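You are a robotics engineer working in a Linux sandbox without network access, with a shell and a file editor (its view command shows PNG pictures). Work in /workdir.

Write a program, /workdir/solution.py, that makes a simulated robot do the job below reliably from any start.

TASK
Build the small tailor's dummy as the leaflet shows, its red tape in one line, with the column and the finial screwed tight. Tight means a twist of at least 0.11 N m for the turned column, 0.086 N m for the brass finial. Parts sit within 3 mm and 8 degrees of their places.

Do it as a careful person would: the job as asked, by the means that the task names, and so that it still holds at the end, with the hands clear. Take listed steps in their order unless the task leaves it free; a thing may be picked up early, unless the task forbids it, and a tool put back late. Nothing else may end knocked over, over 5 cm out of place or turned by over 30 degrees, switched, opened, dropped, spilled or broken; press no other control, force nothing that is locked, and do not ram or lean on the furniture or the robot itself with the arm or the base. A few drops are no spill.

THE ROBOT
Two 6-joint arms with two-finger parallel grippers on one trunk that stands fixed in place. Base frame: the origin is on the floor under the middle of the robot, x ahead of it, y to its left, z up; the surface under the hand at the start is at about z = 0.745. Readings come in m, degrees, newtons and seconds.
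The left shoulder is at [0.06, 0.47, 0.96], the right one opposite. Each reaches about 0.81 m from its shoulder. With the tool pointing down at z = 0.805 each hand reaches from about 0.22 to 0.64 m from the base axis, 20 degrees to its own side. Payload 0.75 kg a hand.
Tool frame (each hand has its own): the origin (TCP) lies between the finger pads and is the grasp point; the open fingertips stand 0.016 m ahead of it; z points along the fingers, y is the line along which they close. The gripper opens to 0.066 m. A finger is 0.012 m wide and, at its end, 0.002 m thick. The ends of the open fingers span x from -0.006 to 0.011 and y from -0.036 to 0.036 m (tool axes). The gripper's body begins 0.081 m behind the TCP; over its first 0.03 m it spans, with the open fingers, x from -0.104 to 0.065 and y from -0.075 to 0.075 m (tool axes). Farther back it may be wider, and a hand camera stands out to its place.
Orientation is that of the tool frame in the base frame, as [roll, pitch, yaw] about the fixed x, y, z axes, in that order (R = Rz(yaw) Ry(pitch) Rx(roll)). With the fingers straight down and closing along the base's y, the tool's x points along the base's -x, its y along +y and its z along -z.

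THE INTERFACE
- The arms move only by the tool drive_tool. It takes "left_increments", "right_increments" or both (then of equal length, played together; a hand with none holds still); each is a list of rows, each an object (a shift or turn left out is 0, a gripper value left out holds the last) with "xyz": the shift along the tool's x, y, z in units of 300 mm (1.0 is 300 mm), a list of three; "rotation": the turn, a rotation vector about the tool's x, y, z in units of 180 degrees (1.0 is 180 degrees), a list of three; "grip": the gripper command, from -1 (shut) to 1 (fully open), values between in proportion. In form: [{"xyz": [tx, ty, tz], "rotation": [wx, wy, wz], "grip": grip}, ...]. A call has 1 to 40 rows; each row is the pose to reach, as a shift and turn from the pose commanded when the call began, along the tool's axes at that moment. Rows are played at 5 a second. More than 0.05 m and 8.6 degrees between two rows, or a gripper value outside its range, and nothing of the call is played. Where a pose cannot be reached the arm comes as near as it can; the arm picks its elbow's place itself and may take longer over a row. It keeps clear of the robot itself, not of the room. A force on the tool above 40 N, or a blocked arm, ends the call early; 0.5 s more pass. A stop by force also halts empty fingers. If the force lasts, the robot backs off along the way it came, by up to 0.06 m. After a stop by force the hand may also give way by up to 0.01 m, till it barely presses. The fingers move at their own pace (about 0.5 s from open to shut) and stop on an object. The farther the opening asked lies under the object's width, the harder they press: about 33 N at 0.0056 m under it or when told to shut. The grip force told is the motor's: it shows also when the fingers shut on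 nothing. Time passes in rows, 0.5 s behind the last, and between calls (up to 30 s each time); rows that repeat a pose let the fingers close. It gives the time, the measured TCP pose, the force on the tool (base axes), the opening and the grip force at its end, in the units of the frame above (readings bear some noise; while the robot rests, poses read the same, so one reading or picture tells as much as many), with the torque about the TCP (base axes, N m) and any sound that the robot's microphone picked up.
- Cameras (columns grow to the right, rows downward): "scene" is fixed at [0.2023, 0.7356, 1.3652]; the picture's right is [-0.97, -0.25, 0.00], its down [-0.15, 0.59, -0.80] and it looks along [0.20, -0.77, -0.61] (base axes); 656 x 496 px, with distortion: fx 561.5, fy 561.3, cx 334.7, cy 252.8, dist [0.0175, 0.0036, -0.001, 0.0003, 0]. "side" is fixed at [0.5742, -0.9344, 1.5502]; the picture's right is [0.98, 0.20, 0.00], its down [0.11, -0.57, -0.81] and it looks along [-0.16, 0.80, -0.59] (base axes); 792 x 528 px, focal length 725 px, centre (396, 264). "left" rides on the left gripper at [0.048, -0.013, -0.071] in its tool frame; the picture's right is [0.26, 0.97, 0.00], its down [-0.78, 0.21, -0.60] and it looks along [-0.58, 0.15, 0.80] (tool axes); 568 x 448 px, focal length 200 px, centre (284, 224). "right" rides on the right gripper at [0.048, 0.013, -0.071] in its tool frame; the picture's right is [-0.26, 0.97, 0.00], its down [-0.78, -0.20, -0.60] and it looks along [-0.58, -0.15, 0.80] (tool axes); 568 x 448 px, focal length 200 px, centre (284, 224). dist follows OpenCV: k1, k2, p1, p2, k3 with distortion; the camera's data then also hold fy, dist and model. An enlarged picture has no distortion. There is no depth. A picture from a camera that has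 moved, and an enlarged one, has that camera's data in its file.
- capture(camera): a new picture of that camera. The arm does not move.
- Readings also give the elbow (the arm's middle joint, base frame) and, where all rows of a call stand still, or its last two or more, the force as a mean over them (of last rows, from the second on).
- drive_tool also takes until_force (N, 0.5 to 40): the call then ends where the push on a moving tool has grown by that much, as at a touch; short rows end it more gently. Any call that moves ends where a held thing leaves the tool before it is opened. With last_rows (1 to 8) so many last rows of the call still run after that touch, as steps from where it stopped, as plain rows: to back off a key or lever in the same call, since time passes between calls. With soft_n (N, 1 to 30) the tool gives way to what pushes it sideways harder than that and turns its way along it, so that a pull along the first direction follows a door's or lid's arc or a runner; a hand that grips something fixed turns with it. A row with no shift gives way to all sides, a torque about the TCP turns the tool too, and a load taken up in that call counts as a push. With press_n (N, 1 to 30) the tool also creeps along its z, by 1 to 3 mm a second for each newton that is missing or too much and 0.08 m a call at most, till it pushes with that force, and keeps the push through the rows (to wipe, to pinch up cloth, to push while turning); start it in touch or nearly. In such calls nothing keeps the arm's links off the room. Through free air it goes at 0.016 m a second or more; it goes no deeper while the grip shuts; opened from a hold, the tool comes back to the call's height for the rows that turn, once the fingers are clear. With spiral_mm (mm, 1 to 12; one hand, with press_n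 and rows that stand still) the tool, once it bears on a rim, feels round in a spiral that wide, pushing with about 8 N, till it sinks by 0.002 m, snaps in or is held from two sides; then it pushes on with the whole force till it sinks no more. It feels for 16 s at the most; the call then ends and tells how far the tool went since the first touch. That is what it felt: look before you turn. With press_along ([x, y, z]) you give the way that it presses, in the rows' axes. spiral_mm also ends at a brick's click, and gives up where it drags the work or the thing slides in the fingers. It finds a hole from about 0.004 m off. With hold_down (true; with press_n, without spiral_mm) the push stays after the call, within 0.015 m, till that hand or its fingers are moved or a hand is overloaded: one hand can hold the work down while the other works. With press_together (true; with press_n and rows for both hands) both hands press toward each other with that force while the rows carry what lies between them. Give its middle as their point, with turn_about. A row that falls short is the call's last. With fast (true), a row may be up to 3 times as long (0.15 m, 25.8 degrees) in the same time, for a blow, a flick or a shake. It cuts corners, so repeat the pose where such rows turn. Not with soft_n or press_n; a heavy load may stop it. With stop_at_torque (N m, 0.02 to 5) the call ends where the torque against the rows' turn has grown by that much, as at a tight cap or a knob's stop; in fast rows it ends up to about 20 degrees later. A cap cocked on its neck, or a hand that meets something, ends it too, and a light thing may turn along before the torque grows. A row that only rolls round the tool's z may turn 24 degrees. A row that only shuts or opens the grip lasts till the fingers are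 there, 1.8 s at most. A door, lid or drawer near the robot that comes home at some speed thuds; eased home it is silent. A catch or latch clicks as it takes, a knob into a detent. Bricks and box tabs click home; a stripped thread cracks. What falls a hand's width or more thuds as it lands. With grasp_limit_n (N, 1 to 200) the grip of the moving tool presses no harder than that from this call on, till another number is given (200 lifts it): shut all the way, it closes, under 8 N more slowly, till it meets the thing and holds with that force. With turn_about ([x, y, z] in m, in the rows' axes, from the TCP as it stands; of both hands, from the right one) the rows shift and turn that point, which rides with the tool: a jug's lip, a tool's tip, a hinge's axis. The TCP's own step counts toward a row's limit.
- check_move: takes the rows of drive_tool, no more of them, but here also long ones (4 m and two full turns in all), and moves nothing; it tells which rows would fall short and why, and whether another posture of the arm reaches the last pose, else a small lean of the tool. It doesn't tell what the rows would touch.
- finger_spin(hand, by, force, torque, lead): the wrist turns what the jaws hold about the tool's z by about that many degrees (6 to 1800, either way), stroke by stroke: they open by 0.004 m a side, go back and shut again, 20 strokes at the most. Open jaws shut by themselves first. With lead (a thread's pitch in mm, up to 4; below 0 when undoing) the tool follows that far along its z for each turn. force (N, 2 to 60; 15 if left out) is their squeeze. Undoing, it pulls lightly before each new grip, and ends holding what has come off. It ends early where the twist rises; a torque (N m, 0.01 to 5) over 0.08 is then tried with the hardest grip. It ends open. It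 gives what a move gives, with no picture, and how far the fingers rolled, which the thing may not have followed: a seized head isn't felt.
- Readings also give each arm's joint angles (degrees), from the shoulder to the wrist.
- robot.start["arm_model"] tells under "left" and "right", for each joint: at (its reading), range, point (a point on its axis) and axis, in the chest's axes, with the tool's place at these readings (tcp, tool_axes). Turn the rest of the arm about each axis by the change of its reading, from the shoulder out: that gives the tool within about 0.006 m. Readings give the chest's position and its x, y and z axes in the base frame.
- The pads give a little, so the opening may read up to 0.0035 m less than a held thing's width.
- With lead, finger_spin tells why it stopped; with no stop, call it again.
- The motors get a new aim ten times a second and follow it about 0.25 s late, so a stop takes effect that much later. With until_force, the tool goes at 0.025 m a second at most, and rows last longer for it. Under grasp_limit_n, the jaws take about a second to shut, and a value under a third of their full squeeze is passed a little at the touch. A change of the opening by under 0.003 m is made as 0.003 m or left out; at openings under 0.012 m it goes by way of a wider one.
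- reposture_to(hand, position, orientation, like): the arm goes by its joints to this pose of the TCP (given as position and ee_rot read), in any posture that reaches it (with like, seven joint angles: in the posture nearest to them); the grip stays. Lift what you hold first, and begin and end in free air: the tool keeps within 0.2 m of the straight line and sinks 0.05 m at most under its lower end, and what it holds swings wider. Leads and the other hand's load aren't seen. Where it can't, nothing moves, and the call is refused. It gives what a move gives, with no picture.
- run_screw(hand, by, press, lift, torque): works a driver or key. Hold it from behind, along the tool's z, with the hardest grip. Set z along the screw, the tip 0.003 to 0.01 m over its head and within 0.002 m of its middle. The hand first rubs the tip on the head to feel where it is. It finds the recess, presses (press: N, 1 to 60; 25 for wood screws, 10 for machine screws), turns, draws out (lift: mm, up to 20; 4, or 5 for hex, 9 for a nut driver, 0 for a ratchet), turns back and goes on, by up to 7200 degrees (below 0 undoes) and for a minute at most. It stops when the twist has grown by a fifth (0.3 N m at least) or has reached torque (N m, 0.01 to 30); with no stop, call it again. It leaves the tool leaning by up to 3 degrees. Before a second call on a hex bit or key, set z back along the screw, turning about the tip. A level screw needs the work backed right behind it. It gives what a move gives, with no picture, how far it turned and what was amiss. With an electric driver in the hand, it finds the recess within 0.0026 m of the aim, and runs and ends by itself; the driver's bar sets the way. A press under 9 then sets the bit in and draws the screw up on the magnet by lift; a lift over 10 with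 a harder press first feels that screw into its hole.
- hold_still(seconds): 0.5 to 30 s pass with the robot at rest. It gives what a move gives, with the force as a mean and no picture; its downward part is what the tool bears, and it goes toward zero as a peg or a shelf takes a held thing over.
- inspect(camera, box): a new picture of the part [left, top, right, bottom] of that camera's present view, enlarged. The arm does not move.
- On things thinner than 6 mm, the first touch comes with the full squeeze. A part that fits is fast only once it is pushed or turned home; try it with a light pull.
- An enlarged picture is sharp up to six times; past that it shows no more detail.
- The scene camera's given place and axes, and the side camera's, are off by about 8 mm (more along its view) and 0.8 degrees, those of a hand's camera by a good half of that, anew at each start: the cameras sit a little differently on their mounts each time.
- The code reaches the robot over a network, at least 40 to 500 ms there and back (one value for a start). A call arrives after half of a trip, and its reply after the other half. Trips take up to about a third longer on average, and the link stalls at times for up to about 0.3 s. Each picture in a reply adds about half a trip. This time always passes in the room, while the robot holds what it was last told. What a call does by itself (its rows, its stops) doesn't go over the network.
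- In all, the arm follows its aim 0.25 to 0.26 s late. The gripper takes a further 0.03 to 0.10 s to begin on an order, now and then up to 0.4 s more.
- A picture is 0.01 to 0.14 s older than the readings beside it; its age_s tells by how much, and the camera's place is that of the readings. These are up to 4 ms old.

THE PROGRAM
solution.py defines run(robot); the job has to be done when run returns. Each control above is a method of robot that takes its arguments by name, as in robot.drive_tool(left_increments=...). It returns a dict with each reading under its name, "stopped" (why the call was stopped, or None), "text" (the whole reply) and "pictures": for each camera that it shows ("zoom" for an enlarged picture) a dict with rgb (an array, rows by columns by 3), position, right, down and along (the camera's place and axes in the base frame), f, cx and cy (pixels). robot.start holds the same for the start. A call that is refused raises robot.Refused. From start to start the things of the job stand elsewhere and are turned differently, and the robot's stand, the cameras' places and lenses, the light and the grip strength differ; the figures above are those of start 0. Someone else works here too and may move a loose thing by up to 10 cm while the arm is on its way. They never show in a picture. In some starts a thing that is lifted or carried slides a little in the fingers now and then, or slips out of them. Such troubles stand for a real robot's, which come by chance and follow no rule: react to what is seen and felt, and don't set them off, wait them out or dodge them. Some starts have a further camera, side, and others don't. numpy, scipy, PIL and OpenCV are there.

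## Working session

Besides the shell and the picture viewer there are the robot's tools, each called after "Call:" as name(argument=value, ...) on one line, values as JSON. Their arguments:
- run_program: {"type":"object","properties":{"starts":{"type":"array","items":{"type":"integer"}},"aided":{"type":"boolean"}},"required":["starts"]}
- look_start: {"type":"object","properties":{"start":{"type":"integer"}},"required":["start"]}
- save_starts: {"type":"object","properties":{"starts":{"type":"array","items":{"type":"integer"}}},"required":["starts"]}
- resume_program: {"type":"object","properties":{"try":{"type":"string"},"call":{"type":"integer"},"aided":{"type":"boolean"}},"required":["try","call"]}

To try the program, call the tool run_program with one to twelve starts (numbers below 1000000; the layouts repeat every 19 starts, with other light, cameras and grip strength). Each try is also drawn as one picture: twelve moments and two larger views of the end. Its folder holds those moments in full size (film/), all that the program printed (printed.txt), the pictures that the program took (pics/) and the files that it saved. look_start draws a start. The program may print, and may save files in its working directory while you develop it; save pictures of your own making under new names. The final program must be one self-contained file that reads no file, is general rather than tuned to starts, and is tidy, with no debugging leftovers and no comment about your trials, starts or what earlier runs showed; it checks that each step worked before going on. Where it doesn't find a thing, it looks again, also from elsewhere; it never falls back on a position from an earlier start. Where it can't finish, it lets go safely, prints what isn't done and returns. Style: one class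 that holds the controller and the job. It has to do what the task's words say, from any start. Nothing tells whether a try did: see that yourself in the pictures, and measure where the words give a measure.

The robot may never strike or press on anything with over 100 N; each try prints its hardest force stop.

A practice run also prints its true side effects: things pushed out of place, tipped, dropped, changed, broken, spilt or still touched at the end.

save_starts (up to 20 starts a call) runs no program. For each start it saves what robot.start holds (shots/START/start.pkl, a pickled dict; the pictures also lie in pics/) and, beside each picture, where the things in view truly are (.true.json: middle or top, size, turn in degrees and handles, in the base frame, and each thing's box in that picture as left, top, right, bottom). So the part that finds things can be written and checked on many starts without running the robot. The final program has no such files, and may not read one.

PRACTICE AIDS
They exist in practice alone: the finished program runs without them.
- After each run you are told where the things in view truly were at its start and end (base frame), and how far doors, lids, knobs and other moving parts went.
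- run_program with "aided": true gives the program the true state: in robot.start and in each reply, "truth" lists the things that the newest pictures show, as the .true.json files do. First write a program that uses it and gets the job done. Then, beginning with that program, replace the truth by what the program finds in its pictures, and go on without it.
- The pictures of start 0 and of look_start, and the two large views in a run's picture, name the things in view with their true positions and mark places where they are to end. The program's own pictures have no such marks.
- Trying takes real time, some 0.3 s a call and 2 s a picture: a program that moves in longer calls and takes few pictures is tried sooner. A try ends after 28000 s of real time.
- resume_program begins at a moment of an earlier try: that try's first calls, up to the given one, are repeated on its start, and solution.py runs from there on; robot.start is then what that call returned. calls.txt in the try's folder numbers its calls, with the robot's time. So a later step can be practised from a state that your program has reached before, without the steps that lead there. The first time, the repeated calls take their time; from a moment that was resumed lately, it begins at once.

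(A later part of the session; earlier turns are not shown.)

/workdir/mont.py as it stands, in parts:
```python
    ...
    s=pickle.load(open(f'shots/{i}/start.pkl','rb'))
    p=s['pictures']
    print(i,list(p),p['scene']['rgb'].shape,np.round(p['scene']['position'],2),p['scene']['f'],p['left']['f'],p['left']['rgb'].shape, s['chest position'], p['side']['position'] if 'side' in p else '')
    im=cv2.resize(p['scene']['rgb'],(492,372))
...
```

```bash
mkdir -p /workdir/dev; cd /workdir/dev; cat > kin.py <<'E'
import numpy as np
from scipy.spatial.transform import Rotation as Rot
def rx(a): c,s=np.cos(a),np.sin(a); return np.array([[1,0,0],[0,c,-s],[0,s,c]])
def ry(a): c,s=np.cos(a),np.sin(a); return np.array([[c,0,s],[0,1,0],[-s,0,c]])
def rz(a): c,s=np.cos(a),np.sin(a); return np.array([[c,-s,0],[s,c,0],[0,0,1]])
def rv(v): return Rot.from_rotvec(v).as_matrix()
def lg(R): return Rot.from_matrix(R).as_rotvec()
def T(R=np.eye(3),p=(0,0,0)):
    M=np.eye(4);M[:3,:3]=R;M[:3,3]=p;return M
def inv(M): return T(M[:3,:3].T,-M[:3,:3].T@M[:3,3])
def ex(v): return T(rv(v[3:]),v[:3])
def ln(M): return np.r_[M[:3,3],lg(M[:3,:3])]
MT=np.array([[0,0,1],[0,1,0],[-1,0,0.]])
L3=0.1997
SG={'left':1,'right':-1}
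def fk(h,q,full=False):
    s=SG[h];a,b,c,d,e,f=q
    o=np.array([0.06,0.47*s,0.96])
    R0=rz(-s*a);R1=R0@ry(b);el=o+R1@[0.06,0,0.3];R2=R1@ry(c-np.pi/2);w=el+R2[:,0]*0.3
    R3=R2@rx(-s*d);R4=R3@ry(e);R5=R4@rx(-s*f)
    M=T(R5@MT,w+R5[:,0]*L3)
    if full: return M,np.array([o,o,el,w,w,w]),np.array([[0,0,-s],R0[:,1],R0[:,1],-s*R2[:,0],R3[:,1],-s*R4[:,0]])
    return M
def ik(h,M,flip=False):
    s=SG[h];R=M[:3,:3]@MT.T;w=M[:3,3]-R[:,0]*L3-[0.06,0.47*s,0.96]
    az=np.arctan2(w[1],w[0]);r=np.hypot(w[0],w[1]);D=np.linalg.norm(w);l1=np.hypot(.06,.3);k=np.arctan2(.06,.3)
    cs=(D*D-l1*l1-.09)/(.6*l1)
    if abs(cs)>1: return None
    g=np.arccos(cs);b=np.arctan2(r,w[2])-np.arctan2(.3*np.sin(g),l1+.3*np.cos(g))-k;c=g+k
    W=(rz(az)@ry(b+c-np.pi/2)).T@R
    e=np.arccos(np.clip(W[0,0],-1,1));sg=-1 if flip else 1
    d=np.arctan2(sg*W[1,0],-sg*W[2,0]);f=np.arctan2(sg*W[0,1],sg*W[0,2])
    return np.array([-s*az,b,c,-s*d,sg*e,-s*f])
def rpose(r,h): return T(Rot.from_euler('xyz',r[h+'_ee_rot'],degrees=True).as_matrix(),r[h+'_position'])
def rq(r,h): return np.radians(np.array(r[h+'_joint angles'])[[0,1,3,4,5,6]])
def down(yaw=0): return rz(yaw)@np.diag([-1.,1,-1])
def campose(p): return T(np.array([p['right'],p['down'],p['along']]).T,p['position'])
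E
cat > devlog.py <<'E'
import pickle, time, numpy as np
class Log:
    def __init__(s,robot):
        s.r=robot; s.start=robot.start; s.Refused=robot.Refused; s.log=[('start',{},robot.start,None)]; s.tag=None
    def __getattr__(s,n):
        f=getattr(s.r,n)
        def g(**k):
            r=f(**k); s.log.append((n,k,r,s.tag)); return r
        return g
    def save(s,name='log.pkl'): pickle.dump(s.log,open(name,'wb'))
E
python3 - <<'E'
import pickle
from kin import *
for i in range(0,19,3):
    s=pickle.load(open(f'../shots/{i}/start.pkl','rb'))
    for h in SG:
        q=np.radians(np.array(s['arm_model'][h]['at'])[[0,1,3,4,5,6]])
        M=fk(h,q);e=ln(inv(M)@rpose(s,h))
        C=inv(rpose(s,h))@campose(s['pictures'][h])
        print(i,h,np.round(e[:3]*1e3,2),np.round(np.degrees(e[3:]),2),np.round(np.degrees(ik(h,M)-q),3).max(),np.round(C[:3,3]*1e3,1),np.round(C[:3,:3].T.ravel(),3))
E
cd ..; cat > solution.py <<'E'
import sys; sys.path.insert(0,'/workdir/dev')
import numpy as np, cv2, pickle
from kin import *
from devlog import Log
def proj(p,X):
    d=np.array(X)-p['position']
    return np.array([p['cx']+p['f']*(d@p['right'])/(d@p['along']),p['cy']+p['f']*(d@p['down'])/(d@p['along'])])
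def run(robot):
    robot=Log(robot)
    try: job(robot)
    finally: robot.save()
def job(robot):
    truth=robot.start['truth']
    def rep(h,M):
        return robot.reposture_to(hand=h,position=list(M[:3,3]),orientation=list(Rot.from_matrix(M[:3,:3]).as_euler('xyz',degrees=True)))
    rng=np.random.default_rng(int(abs(robot.start['left_position'][0])*1e4))
    park={h:T(down(0),[0.25,0.62*SG[h],1.08]) for h in SG}
    for h in SG: rep(h,park[h])
    for cam in ['scene','side']:
        if cam not in robot.start['pictures']: continue
        P=robot.start['pictures'][cam]
        H,W=P['rgb'].shape[:2]
        robot.tag=('fixed',cam,None)
        robot.inspect(camera=cam,box=[0,0,W,H])
        for t in truth:
            if t['name']=='leaflet': continue
            u=proj(P,t['centre'])
            k=1.3 if t['name']=='dummy foot' else 1
            w=W/12*k;h=H/12*k
            if not(w<u[0]<W-w and h<u[1]<H-h): continue
            robot.tag=('fixed',cam,t['name'])
            robot.inspect(camera=cam,box=[int(v) for v in [u[0]-w,u[1]-h,u[0]+w,u[1]+h]])
    for h in SG:
        n=0
        while n<(22 if h=='left' else 14):
            p=np.array([rng.uniform(0.22,0.5),SG[h]*rng.uniform(-0.05,0.45),rng.uniform(0.88,1.05)])
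            R=rv(np.r_[rng.normal(0,0.25,2),0])@down(rng.uniform(-np.pi,np.pi))
            M=T(R,p);q=ik(h,M)
            if q is None or abs(q[5])>2.9 or q[2]<0.4 or abs(q[4])>2.0: continue
            C=M@campose({'position':[0.048,-0.013*SG[h],-0.071],'right':[0.26*SG[h],0.97,0],'down':[-0.78,0.21*SG[h],-0.6],'along':[-0.58,0.15*SG[h],0.8]})
            P={'position':C[:3,3],'right':C[:3,0],'down':C[:3,1],'along':C[:3,2],'f':200,'cx':284,'cy':224}
            us=[proj(P,t['centre']) for t in truth if t['name']!='leaflet' and (t['centre']-C[:3,3])@C[:3,2]>0]
            us=np.array([u for u in us if 20<u[0]<548 and 15<u[1]<175])
            if len(us)<4: continue
            robot.tag=('pose',h,n,M)
            try: rep(h,M)
            except robot.Refused as e: print(e); continue
            robot.hold_still(seconds=0.5)
            robot.inspect(camera=h,box=[0,0,284,224])
            robot.inspect(camera=h,box=[284,0,568,224])
            n+=1
        robot.tag=None
        rep(h,park[h])
E
```

```text
0 left [0.32 0.13 0.05] [-0.03 -0.08 -0.03] 0.0 [ 47.9 -12.6 -70.1] [ 0.255  0.967 -0.001 -0.776  0.204 -0.597 -0.577  0.153  0.803]
0 right [ 0.22 -0.43 -0.11] [-0.04 -0.04  0.09] 0.0 [ 48.   11.8 -71.1] [-0.257  0.966 -0.001 -0.775 -0.206 -0.597 -0.577 -0.153  0.802]
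3 left [ 0.26  0.18 -0.14] [-0.02 -0.01 -0.08] 0.0 [ 47.9 -12.7 -69.4] [ 0.254  0.967  0.001 -0.775  0.204 -0.598 -0.578  0.151  0.802]
3 right [ 0.2  -0.34 -0.09] [-0.02 -0.    0.05] 0.0 [ 48.4  13.6 -71.5] [-0.258  0.966  0.    -0.774 -0.207 -0.598 -0.578 -0.154  0.802]
6 left [ 0.09  0.26 -0.4 ] [-0.02 -0.04 -0.04] 0.0 [ 48.  -12.5 -69.8] [ 0.255  0.967  0.    -0.777  0.205 -0.596 -0.576  0.152  0.803]
6 right [ 0.32 -0.29  0.01] [ 0.04 -0.02  0.1 ] -0.0 [ 47.7  13.3 -71.3] [-0.255  0.967 -0.    -0.776 -0.205 -0.596 -0.576 -0.152  0.803]
9 left [ 0.38  0.14 -0.12] [-0.   -0.01 -0.  ] 0.0 [ 48.2 -13.  -69.9] [ 0.256  0.966  0.001 -0.774  0.206 -0.598 -0.578  0.152  0.802]
9 right [ 0.54 -0.48 -0.37] [-0.05 -0.09  0.01] 0.0 [ 48.   12.2 -71.4] [-0.257  0.967  0.002 -0.775 -0.205 -0.597 -0.577 -0.155  0.802]
12 left [0.29 0.18 0.01] [-0.03 -0.02 -0.08] 0.0 [ 48.2 -12.5 -69.7] [ 0.256  0.967  0.    -0.776  0.206 -0.597 -0.577  0.153  0.802]
12 right [ 0.17 -0.58 -0.17] [-0.03 -0.06  0.01] 0.0 [ 48.9  13.5 -71.4] [-0.256  0.967  0.001 -0.776 -0.205 -0.596 -0.576 -0.153  0.803]
15 left [0.37 0.04 0.13] [-0.05 -0.06  0.  ] 0.0 [ 49.6 -13.  -68.6] [ 0.259  0.966  0.001 -0.774  0.208 -0.598 -0.577  0.154  0.802]
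15 right [ 0.07 -0.24 -0.21] [ 0.01 -0.08  0.04] 0.0 [ 48.1  13.4 -71.7] [-0.254  0.967 -0.001 -0.776 -0.204 -0.597 -0.578 -0.151  0.802]
18 left [0.17 0.04 0.3 ] [-0.   -0.07 -0.01] 0.0 [ 48.3 -12.8 -70.1] [ 0.257  0.966 -0.    -0.775  0.206 -0.597 -0.577  0.154  0.802]
18 right [ 0.16 -0.33 -0.19] [ 0.05 -0.04  0.1 ] 0.0 [ 48.9  12.3 -71.3] [-0.254  0.967 -0.001 -0.776 -0.205 -0.597 -0.578 -0.151  0.802]
```

Call:
run_program(starts=[0,2,6,10], aided=true)

```text
start 0: the program ran to its end; ended at 208 s after 170 calls; force stops 0; side effects: none; picture: runs/006_start0/film.png
truly, at the start (base frame, m): dummy foot middle [0.315, 0.116, 0.76], turned -161.0 degrees; brass collar middle [0.348, -0.06, 0.75], turned -157.0 degrees; hip block middle [0.524, 0.104, 0.772], turned 91.0 degrees; waist block middle [0.582, 0.282, 0.77], turned 42.0 degrees; chest block middle [0.441, -0.068, 0.768], turned -179.0 degrees; shoulder block middle [0.437, 0.257, 0.771], turned -163.0 degrees; neck block middle [0.587, -0.198, 0.764], turned 20.0 degrees; neck disc middle [0.331, 0.334, 0.75], turned 170.0 degrees; turned column middle [0.331, -0.236, 0.761], turned 11.0 degrees; brass finial middle [0.448, 0.018, 0.759], turned -146.0 degrees
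truly, at the end (base frame, m): dummy foot middle [0.315, 0.116, 0.76], turned -161.0 degrees; brass collar middle [0.348, -0.06, 0.75], turned -157.0 degrees; hip block middle [0.524, 0.104, 0.772], turned 91.0 degrees; waist block middle [0.582, 0.282, 0.77], turned 42.0 degrees; chest block middle [0.441, -0.068, 0.768], turned -179.0 degrees; shoulder block middle [0.437, 0.257, 0.771], turned -163.0 degrees; neck block middle [0.587, -0.198, 0.764], turned 20.0 degrees; neck disc middle [0.331, 0.334, 0.75], turned 170.0 degrees; turned column middle [0.331, -0.236, 0.761], turned 11.0 degrees; brass finial middle [0.448, 0.018, 0.759], turned -146.0 degrees; new rubber middle [0.394, -0.84, 0.765], turned -90.0 degrees; wooden rest middle [0.394, -0.84, 0.753], turned -90.0 degrees

start 2: the program ran to its end; ended at 147 s after 170 calls; force stops 0; side effects: none; picture: runs/006_start2/film.png
truly, at the start (base frame, m): dummy foot middle [0.443, 0.102, 0.76], turned -55.0 degrees; brass collar middle [0.352, 0.286, 0.75], turned 114.0 degrees; hip block middle [0.457, -0.238, 0.772], turned 105.0 degrees; waist block middle [0.364, 0.426, 0.77], turned 113.0 degrees; chest block middle [0.345, -0.117, 0.768], turned -150.0 degrees; shoulder block middle [0.558, 0.395, 0.771], turned -73.0 degrees; neck block middle [0.538, -0.114, 0.764], turned 116.0 degrees; neck disc middle [0.444, 0.25, 0.75], turned 58.0 degrees; turned column middle [0.462, -0.066, 0.761], turned -113.0 degrees; brass finial middle [0.471, 0.335, 0.759], turned 8.0 degrees; leaflet middle [0.757, 0.074, 0.878], turned -92.0 degrees
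truly, at the end (base frame, m): dummy foot middle [0.443, 0.102, 0.76], turned -55.0 degrees; brass collar middle [0.352, 0.286, 0.75], turned 114.0 degrees; hip block middle [0.457, -0.238, 0.772], turned 105.0 degrees; waist block middle [0.364, 0.426, 0.77], turned 113.0 degrees; chest block middle [0.345, -0.117, 0.768], turned -150.0 degrees; shoulder block middle [0.558, 0.395, 0.771], turned -73.0 degrees; neck block middle [0.538, -0.114, 0.764], turned 116.0 degrees; neck disc middle [0.444, 0.25, 0.75], turned 58.0 degrees; turned column middle [0.462, -0.066, 0.761], turned -113.0 degrees; brass finial middle [0.471, 0.335, 0.759], turned 8.0 degrees; new rubber middle [0.394, -0.89, 0.765], turned -90.0 degrees; wooden rest middle [0.394, -0.89, 0.753], turned -90.0 degrees

start 6: the program ran to its end; ended at 165 s after 170 calls; force stops 0; side effects: none; picture: runs/006_start6/film.png
truly, at the start (base frame, m): dummy foot middle [0.44, 0.057, 0.76], turned -117.0 degrees; brass collar middle [0.473, 0.329, 0.75], turned 122.0 degrees; hip block middle [0.498, -0.106, 0.772], turned 72.0 degrees; waist block middle [0.375, 0.399, 0.77], turned -130.0 degrees; chest block middle [0.387, -0.164, 0.768], turned 95.0 degrees; shoulder block middle [0.482, 0.221, 0.771], turned 153.0 degrees; neck block middle [0.324, -0.31, 0.764], turned 88.0 degrees; neck disc middle [0.312, 0.264, 0.75], turned -50.0 degrees; turned column middle [0.298, -0.09, 0.761], turned -110.0 degrees; brass finial middle [0.274, 0.169, 0.759], turned -54.0 degrees; leaflet middle [0.692, 0.07, 0.878], turned -82.0 degrees
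truly, at the end (base frame, m): dummy foot middle [0.44, 0.057, 0.76], turned -117.0 degrees; brass collar middle [0.473, 0.329, 0.75], turned 122.0 degrees; hip block middle [0.498, -0.106, 0.772], turned 72.0 degrees; waist block middle [0.375, 0.399, 0.77], turned -130.0 degrees; chest block middle [0.387, -0.164, 0.768], turned 95.0 degrees; shoulder block middle [0.482, 0.221, 0.771], turned 153.0 degrees; neck block middle [0.324, -0.31, 0.764], turned 88.0 degrees; neck disc middle [0.312, 0.264, 0.75], turned -50.0 degrees; turned column middle [0.298, -0.09, 0.761], turned -110.0 degrees; brass finial middle [0.274, 0.169, 0.759], turned -54.0 degrees; new rubber middle [0.344, -0.84, 0.765], turned -90.0 degrees; wooden rest middle [0.344, -0.84, 0.753], turned -90.0 degrees; clamp bar middle [0.44, -0.84, 0.751], turned -87.0 degrees

start 10: the program ran to its end; ended at 161 s after 170 calls; force stops 0; side effects: none; picture: runs/006_start10/film.png
truly, at the start (base frame, m): dummy foot middle [0.511, 0.056, 0.76], turned 11.0 degrees; brass collar middle [0.376, 0.251, 0.75], turned 44.0 degrees; hip block middle [0.341, -0.006, 0.772], turned 137.0 degrees; waist block middle [0.574, 0.346, 0.77], turned -78.0 degrees; chest block middle [0.517, -0.165, 0.768], turned 142.0 degrees; shoulder block middle [0.491, 0.511, 0.771], turned 143.0 degrees; neck block middle [0.476, 0.346, 0.764], turned -160.0 degrees; neck disc middle [0.378, 0.548, 0.75], turned 138.0 degrees; turned column middle [0.301, 0.157, 0.761], turned -91.0 degrees; brass finial middle [0.397, 0.166, 0.759], turned 46.0 degrees
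truly, at the end (base frame, m): dummy foot middle [0.511, 0.056, 0.76], turned 11.0 degrees; brass collar middle [0.376, 0.251, 0.75], turned 44.0 degrees; hip block middle [0.341, -0.006, 0.772], turned 137.0 degrees; waist block middle [0.574, 0.346, 0.77], turned -78.0 degrees; chest block middle [0.517, -0.165, 0.768], turned 142.0 degrees; shoulder block middle [0.491, 0.511, 0.771], turned 143.0 degrees; neck block middle [0.476, 0.346, 0.764], turned -160.0 degrees; neck disc middle [0.378, 0.548, 0.75], turned 138.0 degrees; turned column middle [0.301, 0.157, 0.761], turned -91.0 degrees; brass finial middle [0.397, 0.166, 0.759], turned 46.0 degrees; new rubber middle [0.394, -0.84, 0.765], turned -90.0 degrees; wooden rest middle [0.394, -0.84, 0.753], turned -90.0 degrees
```

```bash
cd /workdir; ls runs dev; cat > dev/view.py <<'E'
import numpy as np, cv2
def mont(ims,name,cols=4,w=480):
    h=int(round(w*ims[0].shape[0]/ims[0].shape[1]))
    ims=[cv2.resize(i,(w,h),interpolation=cv2.INTER_AREA) for i in ims]
    while len(ims)%cols: ims.append(ims[0]*0)
    cv2.imwrite('/workdir/v/'+name+'.png',np.vstack([np.hstack(ims[i:i+cols]) for i in range(0,len(ims),cols)])[...,::-1])
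E
cd dev; python3 - <<'E'
import pickle
from view import *
ims=[]
for s in [0,2,6,10]:
    L=pickle.load(open(f'../runs/006_start{s}/log.pkl','rb'))
    z=[r['pictures']['zoom']['rgb'] for n,k,r,t in L if n=='inspect' and t[0]=='pose']
    ims+=z[2:6]
mont(ims,'a',4,400)
E
```

```text
dev:
__pycache__
devlog.py
kin.py

runs:
002_start1
003_start9
004_start3
004_start9
005_start4
006_start0
006_start10
006_start2
006_start6
```

View /workdir/v/a.png

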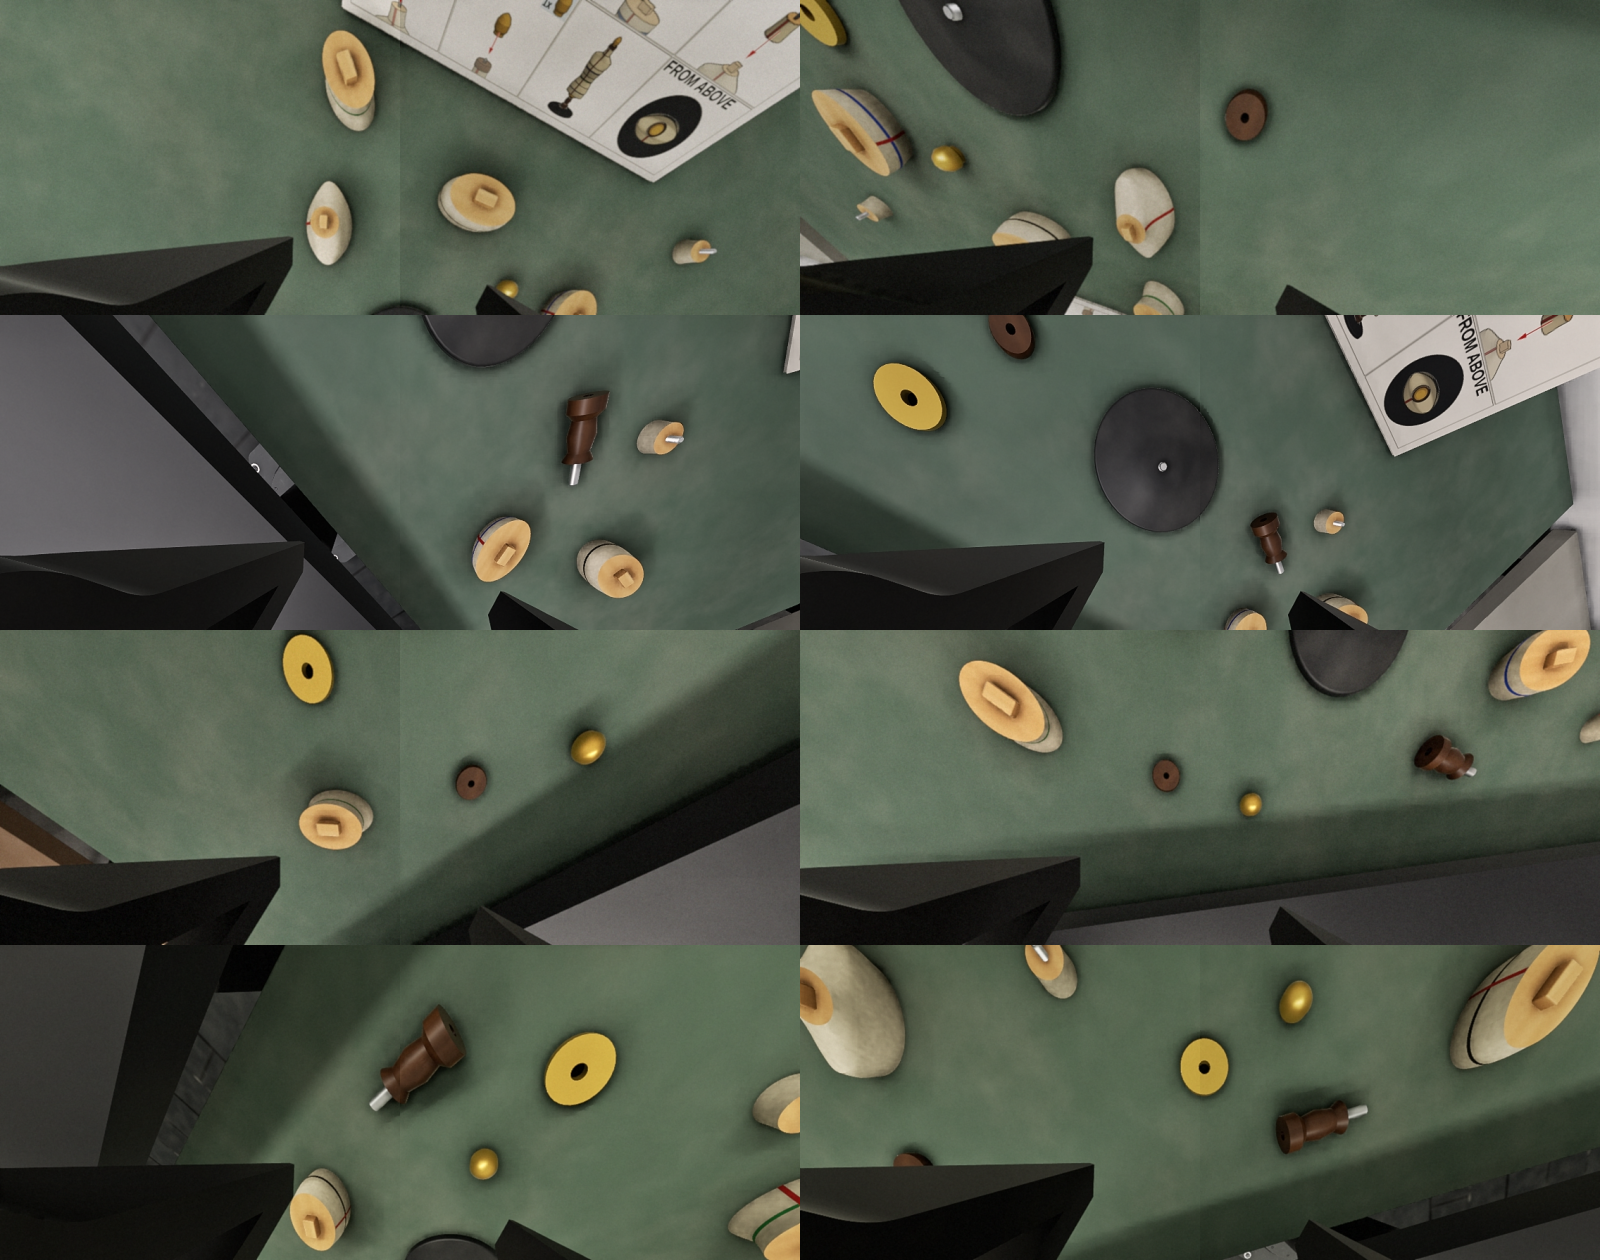

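```bash
cd /workdir/dev; python3 - <<'E'
import pickle, numpy as np
from kin import *
def tab(p):
    H,W=p['rgb'].shape[:2]
    v,u=np.mgrid[4:H:8,4:W:8]
    d=np.stack([(u-p['cx'])/p['f'],(v-p['cy'])/p['f'],np.ones_like(u)],-1)@campose(p)[:3,:3].T
    X=p['position']+d*((0.745-p['position'][2])/d[...,2])[...,None]
    ok=(d[...,2]<0)&(X[...,0]>0.3)&(X[...,0]<0.58)&(X[...,1]>-0.35)&(X[...,1]<0.6)
    c=p['rgb'][v,u][ok].astype(float)
    c=c[c.max(1)>35]
    return np.median(c,0) if len(c)>100 else None
for s in [0,10]:
    L=pickle.load(open(f'../runs/006_start{s}/log.pkl','rb'))
    for cam in ['scene','side','left','right']:
        print(s,cam,[tuple(int(x) for x in c) for c in [tab(r['pictures']['zoom']) for n,k,r,t in L if n=='inspect' and k['camera']==cam][:12] if c is not None])
for i in range(19):
    s=pickle.load(open(f'../shots/{i}/start.pkl','rb'))
    print(i,[(c,tab(p)) for c,p in s['pictures'].items()])
E
python3 - <<'E'
import pickle,sys
sys.path.insert(0,'/workdir/dev')
from view import *
L=pickle.load(open(f'/workdir/runs/006_start6/log.pkl','rb'))
L2=pickle.load(open(f'/workdir/runs/006_start10/log.pkl','rb'))
z=[r['pictures']['zoom']['rgb'] for n,k,r,t in L+L2 if n=='inspect' and t[0]=='fixed' and t[2] in('shoulder block','waist block','brass finial')]
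mont(z,'a',4,400)
E
```

```text
0 scene [(42, 41, 38), (44, 44, 40), (48, 48, 43), (48, 47, 43), (45, 44, 40), (49, 48, 44), (43, 43, 39), (49, 49, 45), (43, 43, 39), (48, 48, 44), (48, 48, 43)]
0 side [(99, 117, 97), (97, 115, 95), (101, 118, 97), (94, 111, 90), (95, 112, 92), (100, 117, 96), (95, 114, 94), (97, 116, 97), (98, 118, 98), (99, 118, 99), (100, 116, 95)]
0 left [(85, 99, 80), (81, 95, 78), (97, 113, 94), (83, 97, 79), (82, 95, 78), (95, 113, 93), (95, 112, 93), (99, 115, 95), (89, 104, 85), (82, 97, 80), (83, 97, 81), (98, 112, 92)]
0 right [(90, 110, 91), (91, 111, 91), (95, 115, 95), (102, 123, 102), (91, 111, 92), (89, 106, 86), (87, 105, 86), (91, 109, 90), (101, 121, 100), (95, 114, 95), (85, 102, 84), (92, 112, 92)]
10 scene [(79, 75, 51), (82, 78, 53), (77, 73, 49), (89, 83, 57), (77, 74, 49), (86, 80, 55), (55, 43, 33), (76, 72, 48), (45, 34, 26), (80, 76, 51), (80, 77, 53)]
10 side [(88, 120, 106), (76, 102, 89), (57, 67, 67), (85, 117, 102), (70, 94, 84), (89, 121, 106), (88, 121, 106), (79, 108, 92), (90, 125, 110), (56, 65, 65), (55, 64, 64)]
10 left [(84, 98, 76), (97, 114, 90), (96, 108, 85), (92, 108, 84), (89, 103, 81), (84, 97, 75), (90, 103, 80), (92, 108, 84), (82, 94, 74), (85, 96, 76), (83, 96, 76), (89, 103, 82)]
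10 right [(98, 112, 90), (99, 116, 92), (99, 115, 92), (95, 109, 87), (87, 100, 80), (87, 102, 81), (97, 112, 90), (100, 113, 92), (84, 98, 78), (93, 106, 84), (102, 117, 94), (95, 111, 88)]
0 [('scene', array([ 85., 101.,  80.])), ('right', array([ 86., 104.,  85.])), ('left', array([76., 89., 73.])), ('side', array([ 87., 103.,  85.]))]
1 [('scene', array([121., 136., 120.])), ('right', array([109., 128., 113.])), ('left', array([115., 135., 118.])), ('side', array([119., 131., 115.]))]
2 [('scene', array([ 88., 104.,  97.])), ('right', array([111., 132., 119.])), ('left', array([ 88., 101.,  88.])), ('side', array([83., 96., 84.]))]
3 [('scene', array([83., 93., 72.])), ('right', array([83., 95., 75.])), ('left', array([77., 88., 69.])), ('side', array([76., 88., 67.]))]
4 [('scene', array([107., 132., 113.])), ('right', array([101., 123., 107.])), ('left', array([116., 130., 105.])), ('side', array([113., 137., 118.]))]
5 [('scene', array([ 93., 109.,  91.])), ('right', array([81., 96., 78.])), ('left', array([ 87., 105.,  88.])), ('side', array([84., 99., 84.]))]
6 [('scene', array([78., 98., 84.])), ('right', array([88., 99., 83.])), ('left', array([ 96., 108.,  89.])), ('side', array([ 86., 102.,  85.]))]
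7 [('scene', array([ 96., 112.,  96.])), ('right', array([ 93., 113.,  97.])), ('left', array([101., 118.,  99.])), ('side', array([ 92., 108.,  91.]))]
8 [('scene', array([ 81., 104.,  95.])), ('right', array([ 93., 114., 106.])), ('left', array([ 88., 109.,  98.])), ('side', array([ 87., 110., 101.]))]
9 [('scene', array([70., 87., 79.])), ('right', array([78., 99., 91.])), ('left', array([80., 95., 86.])), ('side', array([77., 94., 86.]))]
10 [('scene', array([83., 79., 54.])), ('right', array([ 92., 107.,  85.])), ('left', array([ 89., 104.,  82.])), ('side', array([ 85., 118., 103.]))]
11 [('scene', array([ 94., 108.,  89.])), ('right', array([ 97., 111.,  93.])), ('left', array([ 97., 114.,  97.])), ('side', array([ 92., 110.,  93.]))]
12 [('scene', array([100. , 118.5,  96. ])), ('right', array([116.5, 136. , 112. ])), ('left', array([119., 138., 115.])), ('side', array([114., 132., 109.]))]
13 [('scene', array([102., 123., 100.])), ('right', array([ 99., 121., 104.])), ('left', array([ 99., 117.,  94.])), ('side', array([ 96., 116.,  92.]))]
14 [('scene', array([82., 99., 85.])), ('right', array([ 81., 100.,  85.])), ('left', array([ 81., 101.,  86.])), ('side', array([70., 86., 74.]))]
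15 [('scene', array([ 91., 105.,  88.])), ('right', array([ 88., 100.,  85.])), ('left', array([81., 95., 81.])), ('side', array([ 83., 100.,  85.]))]
16 [('scene', array([ 97., 117., 104.])), ('right', array([ 91., 114., 100.])), ('left', array([ 99., 128., 118.])), ('side', array([ 97., 123., 113.]))]
17 [('scene', array([74., 86., 70.])), ('right', array([75., 89., 72.])), ('left', array([76., 87., 69.])), ('side', array([ 98., 111.,  91.]))]
18 [('scene', array([ 89.5, 113. ,  95. ])), ('right', array([84., 98., 79.])), ('left', array([ 93., 116.,  98.])), ('side', array([ 99., 118.,  96.]))]
```

View /workdir/v/a.png

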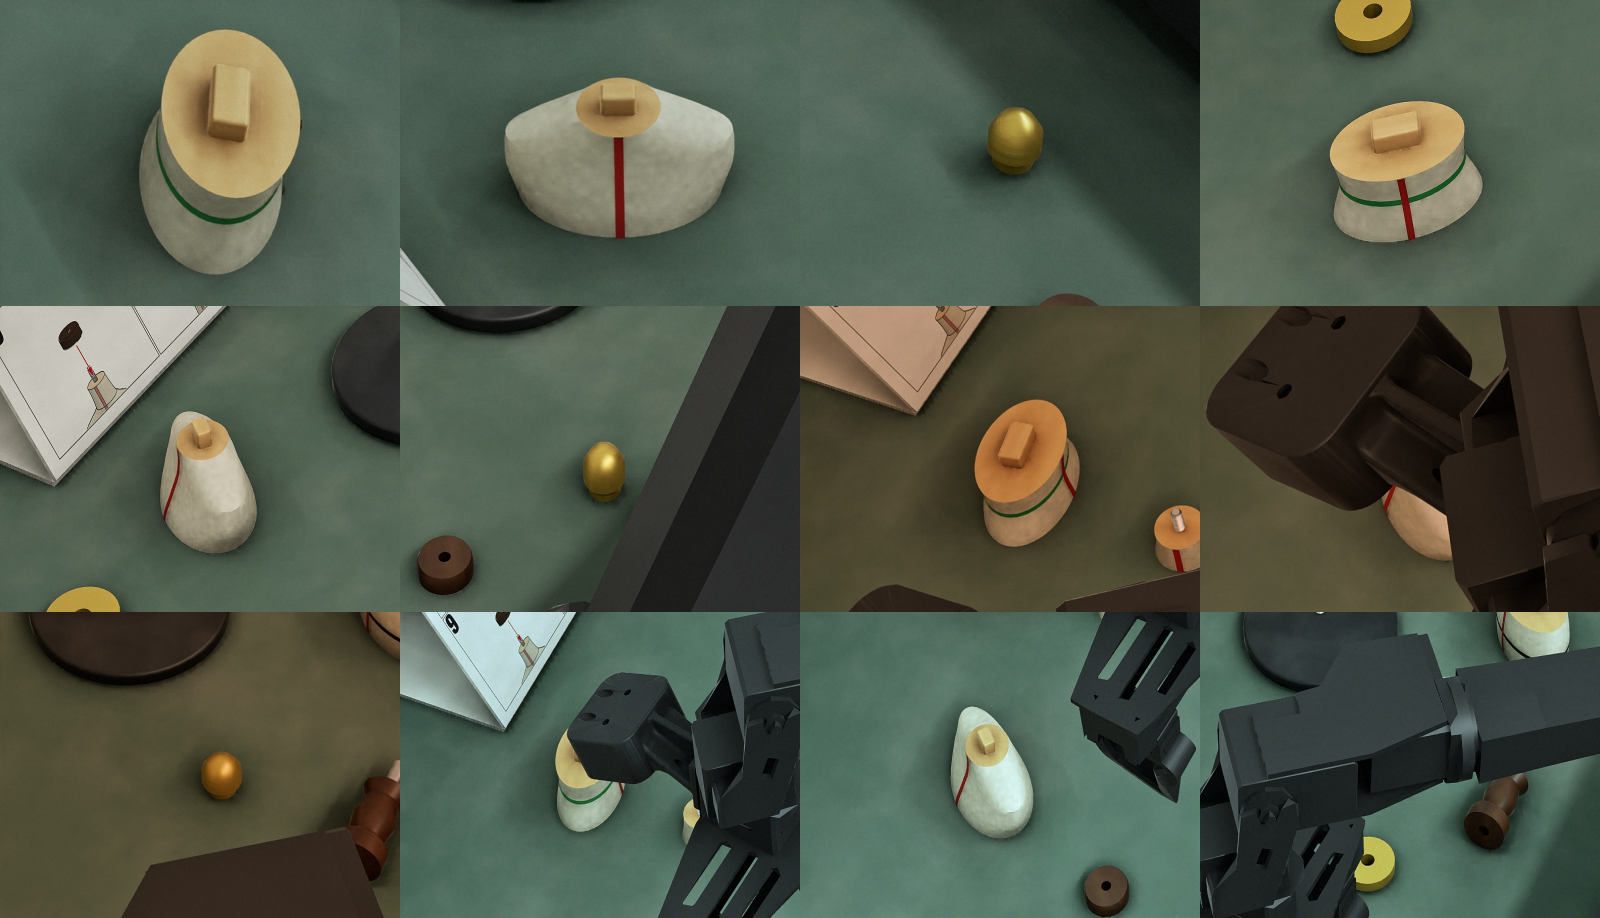

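```bash
cd /workdir/dev; cat > vis.py <<'E'
import numpy as np, cv2
from kin import *
TABLE_Z=0.745
CLOTH,WOOD,LINEN,RED,BRASS,BROWN,STEEL,BLACK,GREEN,BLUE=range(10)
TABLE_RGB=np.array([92.,108.,90.])
# rings: z, a, b, cy, material above
def rnd(rows): return [(z,r,r,0,m) for z,r,m in rows]
def lin(rows,band=None):
    return [(z,a,b,c,LINEN) for z,a,b,c in rows]
SH={
'foot':rnd([(0,0,BLACK),(0,66,BLACK),(6,66,BLACK),(8,65,BLACK),(10,60,BLACK),(15,40,BLACK),(22,17,BLACK),(22,4,STEEL),(29,4,STEEL),(30,3,STEEL),(30,0,STEEL)]),
'column':rnd([(0,0,BROWN),(0,17.5,BROWN),(13,17.5,BROWN),(18,11.5,BROWN),(32,13.5,BROWN),(48,10.5,BROWN),(56,15,BROWN),(56,5,STEEL),(79.5,5,STEEL),(81,3.5,STEEL),(81,0,STEEL)]),
'collar':rnd([(0,5.5,BRASS),(0,21.5,BRASS),(10,21.5,BRASS),(10,5.5,BRASS)]),
'disc':rnd([(0,3.5,BROWN),(0,16,BROWN),(10,16,BROWN),(10,3.5,BROWN)]),
'finial':rnd([(0,0,BRASS),(0,9,BRASS),(3,9,BRASS),(5,8,BRASS),(9,12,BRASS),(14,12.5,BRASS),(18,12,BRASS),(22,10,BRASS),(26,6,BRASS),(29,1,BRASS),(29,0,BRASS)]),
'hip':[(0,0,0,0,WOOD),(0,40,25,0,LINEN),(7,42,26,0,LINEN),(14,43,27,0,LINEN),(19,43,27,0,BLACK),(22,43,27,0,LINEN),(30,41.5,26,0,LINEN),(38,39,24.5,0,LINEN),(46,36,23,0,WOOD),(46,0,0,0,WOOD)],
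'waist':[(0,0,0,0,WOOD),(0,38,25,0,LINEN),(8,35,23,0,LINEN),(16,32,21.5,0,LINEN),(24,30,20.5,0,GREEN),(27,30,20.5,0,LINEN),(34,31,21,0,LINEN),(41,32,22,0,WOOD),(41,0,0,0,WOOD)],
'chest':[(0,0,0,0,WOOD),(0,33,22,0,LINEN),(8,36,24,0,LINEN),(15,38,26,0,LINEN),(21,39.5,27.5,0,BLUE),(24,40,27.5,0,LINEN),(31,40.5,27.5,0,LINEN),(38,41,27,0,WOOD),(38,0,0,0,WOOD)],
'shoulder':[(0,0,0,0,WOOD),(0,41,27,0,LINEN),(8,43,25,0,LINEN),(16,45,23,0,LINEN),(24,45.5,20,0,LINEN),(29,44,18.5,0,LINEN),(34,36,17,0,LINEN),(39,26,16,0,LINEN),(45,16.5,15,0,WOOD),(45,0,0,0,WOOD)],
'neck':[(0,0,0,0,WOOD),(0,16.5,15,0,LINEN),(7,14.5,14,0,LINEN),(14,13.5,13,0,LINEN),(22,13,13,0,WOOD),(22,3,3,0,STEEL),(37,3,3,0,STEEL),(38,2,2,0,STEEL),(38,0,0,0,STEEL)],
}
TENON={'hip':(11,6,9),'waist':(11,6,9),'chest':(11,6,9),'shoulder':(6,4,8)}
TAPED=('hip','waist','chest','shoulder','neck')
NAMES={'dummy foot':'foot','brass collar':'collar','hip block':'hip','waist block':'waist','chest block':'chest','shoulder block':'shoulder','neck block':'neck','neck disc':'disc','turned column':'column','brass finial':'finial'}
HT={'foot':30,'collar':10,'hip':55,'waist':50,'chest':47,'shoulder':53,'neck':38,'disc':10,'column':81,'finial':29}
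RINGS={k:np.array(v,float)[:,:4]*1e-3 for k,v in SH.items()}
MATS={k:np.array(v)[:-1,4].astype(int) for k,v in SH.items()}
TAPE=0.0018
def truepose(t):
    n=NAMES[t['name']]
    R=rz(np.radians(t['yaw']))
    if n=='column' and t['tilt']>45: R=R@ry(np.radians(t['tilt']))
    return T(R,np.array(t['centre'])-R[:,2]*HT[n]*5e-4)
def surface(G,k,t,th):
    g=G[k]+(G[k+1]-G[k])*t[...,None]; d=G[k+1]-G[k]; c,s=np.cos(th),np.sin(th)
    P=np.stack([g[...,1]*c,g[...,3]+g[...,2]*s,g[...,0]+0*c],-1)
    U=np.stack([-(g[...,1]+1e-6)*s,(g[...,2]+1e-6)*c,0*(c+g[...,0])],-1)
    V=np.stack([d[...,1]*c,d[...,3]+d[...,2]*s,d[...,0]+0*c],-1)
    return P,U,V
def unit(v): return v/(np.linalg.norm(v,axis=-1,keepdims=True)+1e-12)
def facing(G,k,t,th,eye):
    P,U,V=surface(G,k,t,th)
    return np.sum(unit(np.cross(U,V))*unit(eye-P),-1)
def outline(name,eye,step):
    """rows: segment, fraction, angle, along(0 ring,1 meridian), side, inner, outer"""
    G,M=RINGS[name],MATS[name]; out=[]; n=len(M)
    def add(k,t,th,kind,side,mi,mo):
        out.append(np.stack(np.broadcast_arrays(k,t,th,kind,side,mi,mo),-1).reshape(-1,7).astype(float))
    for k in range(1,n):
        m=int(np.clip(np.pi*(G[k,1]+G[k,2])/step,10,90)); th=(np.arange(m)+0.5)*2*np.pi/m
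        f0=facing(G,np.full(m,k-1),np.ones(m),th,eye); f1=facing(G,np.full(m,k),np.zeros(m),th,eye)
        d0,d1=G[k]-G[k-1],G[k+1]-G[k]
        convex=d0[1]*d1[0]-d0[0]*d1[1]>0
        if M[k]!=M[k-1]: add(k,0,th[(f0>0.1)&(f1>0.1)],0,1,M[k],M[k-1])
        if convex:
            add(k,0,th[(f0<=0)&(f1>0)],0,1,M[k],-1)
            add(k-1,1,th[(f0>0)&(f1<=0)],0,-1,M[k-1],-1)
    grid=np.linspace(0,2*np.pi,49)
    for k in range(n):
        d=G[k+1]-G[k]
        if abs(d[0])<3e-4: continue
        m=max(1,int(round(np.hypot(d[0],d[1])/step))); t=(np.arange(m)+0.5)/m
        f=facing(G,np.full((m,49),k),np.repeat(t[:,None],49,1),np.tile(grid,(m,1)),eye)
        i,j=np.nonzero(f[:,:-1]*f[:,1:]<0)
        add(k,t[i],grid[j]+grid[1]*f[i,j]/(f[i,j]-f[i,j+1]),1,np.sign(f[i,j+1]),M[k],-1)
        if name in TAPED and M[k]==LINEN:
            for s in(-1,1):
                th=-np.pi/2+s*TAPE/(G[k,1]+d[1]*t)
                ok=facing(G,np.full(m,k),t,th,eye)>0.25
                add(k,t[ok],th[ok],1,-s,RED,LINEN)
    return np.concatenate(out)
def inside(name,X,margin=3e-4):
    G=RINGS[name][1:-1] if name not in('collar','disc') else RINGS[name][1:3]
    z=G[:,0]+np.arange(len(G))*1e-7
    a,b,c=(np.interp(X[...,2],z,G[:,i]) for i in(1,2,3))
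    r=(X[...,2]>margin)&(X[...,2]<z[-1]-margin)&((X[...,0]/(a-margin))**2+((X[...,1]-c)/(b-margin))**2<1)
    if name in TENON:
        x,y,h=np.array(TENON[name])*1e-3+0.001
        r|=(abs(X[...,0])<x)&(abs(X[...,1])<y)&(X[...,2]>z[-1])&(X[...,2]<z[-1]+h)
    return r
MARCH=np.r_[np.arange(1,12,1.5),np.arange(12,140,4)]*1e-3
def hidden(name,P,eye):
    d=unit(eye-P)
    mid=np.array([0,0,HT[name]*5e-4]); s=np.sum((mid-P)*d,-1); rad=max(RINGS[name][:,1].max(),HT[name]*5e-4)*1.42
    near=(np.linalg.norm(P+d*s[:,None]-mid,axis=1)<rad)&(s>-rad)
    h=np.zeros(len(P),bool)
    if near.any():
        s0=np.maximum(s[near]-rad,0)
        h[near]=inside(name,P[near,None]+d[near,None]*(s0[:,None]+MARCH[MARCH<2*rad])[...,None]).any(1)
    return h
def app(M,X): return X@M[:3,:3].T+M[:3,3]
def project(K,X): return X[...,:2]/X[...,2:]*K[0]+K[1:]
def features(rgb):
    l=np.log(np.maximum(rgb,0)+12)
    return np.stack([l[...,0]-l[...,1],l[...,2]-l[...,1],l[...,1]],-1)
def gains(p):
    H,W=p['rgb'].shape[:2]
    v,u=np.mgrid[4:H:6,4:W:6]
    d=np.stack([(u-p['cx'])/p['f'],(v-p['cy'])/p['f'],np.ones_like(u)],-1)@campose(p)[:3,:3].T
    X=p['position']+d*((0.745-p['position'][2])/d[...,2])[...,None]
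    ok=(d[...,2]<0)&(X[...,0]>0.3)&(X[...,0]<0.6)&(X[...,1]>-0.35)&(X[...,1]<0.6)
    c=p['rgb'][v,u][ok].astype(float)
    c=c[(c[:,1]>55)&(c[:,1]<165)]
    return TABLE_RGB/np.median(c,0)
COL={CLOTH:[(92,108,90),(.045,.035,.45)],WOOD:[(215,172,105),(.06,.09,.25)],LINEN:[(175,168,142),(.035,.06,.45)],RED:[(130,22,20),(.35,.25,.4)],BRASS:[(165,135,42),(.07,.22,.5)],BROWN:[(68,42,28),(.14,.1,.45)],STEEL:[(175,175,170),(.04,.05,.45)],BLACK:[(32,31,30),(.04,.06,.55)],GREEN:[(25,90,35),(.25,.25,.4)],BLUE:[(28,45,130),(.2,.3,.4)]}
MU=np.array([features(np.array(COL[i][0],float)) for i in range(10)])
WH=np.array([np.diag(1/np.array(COL[i][1])) for i in range(10)])
def dist2(rgb):
    f=features(rgb)
    return np.stack([(((f-MU[i])@WH[i])**2).sum(-1) for i in range(10)],-1)
def posterior(rgb):
    d=dist2(rgb)
    p=np.linalg.det(WH)*(1+d/6)**-4.5
    return p/(p.sum(-1,keepdims=True)+0.05)
E
python3 - <<'E'
import pickle
from vis import *
from view import *
PAL=np.array([(0,90,0),(255,160,60),(255,255,220),(255,0,0),(255,255,0),(120,60,20),(150,200,255),(20,20,20),(0,255,0),(0,0,255)])
ims=[]
for s in [6,10]:
    L=pickle.load(open(f'/workdir/runs/006_start{s}/log.pkl','rb'))
    g={c:gains(p) for c,p in L[0][2]['pictures'].items()}
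    z=[(r['pictures']['zoom'],k['camera'],r) for n,k,r,t in L if n=='inspect' and t[0]=='fixed' and t[2] in('shoulder block','turned column','chest block')][:3]
    z+=[(r['pictures']['zoom'],k['camera'],r) for n,k,r,t in L if n=='inspect' and t[0]=='pose'][5:6]
    for p,c,r in z:
        im=p['rgb'].copy()
        lab=(posterior(cv2.GaussianBlur(im,(0,0),1)*g[c])@PAL).astype(np.uint8)
        for t in L[0][2]['truth']:
            if t['name'] not in NAMES: continue
            n=NAMES[t['name']];M=inv(campose(p))@truepose(t);eye=inv(M)[:3,3]
            o=outline(n,eye,0.002);P,U,V=surface(RINGS[n],o[:,0].astype(int),o[:,1],o[:,2])
            P=P[~hidden(n,P,eye)]
            for u in project(np.array([p['f'],p['cx'],p['cy']]),app(M,P)): cv2.circle(im,(int(u[0]),int(u[1])),1,(255,0,255),-1)
        ims+=[im,lab]
mont(ims,'a',4,400)
E
```

```text
(no output)
```

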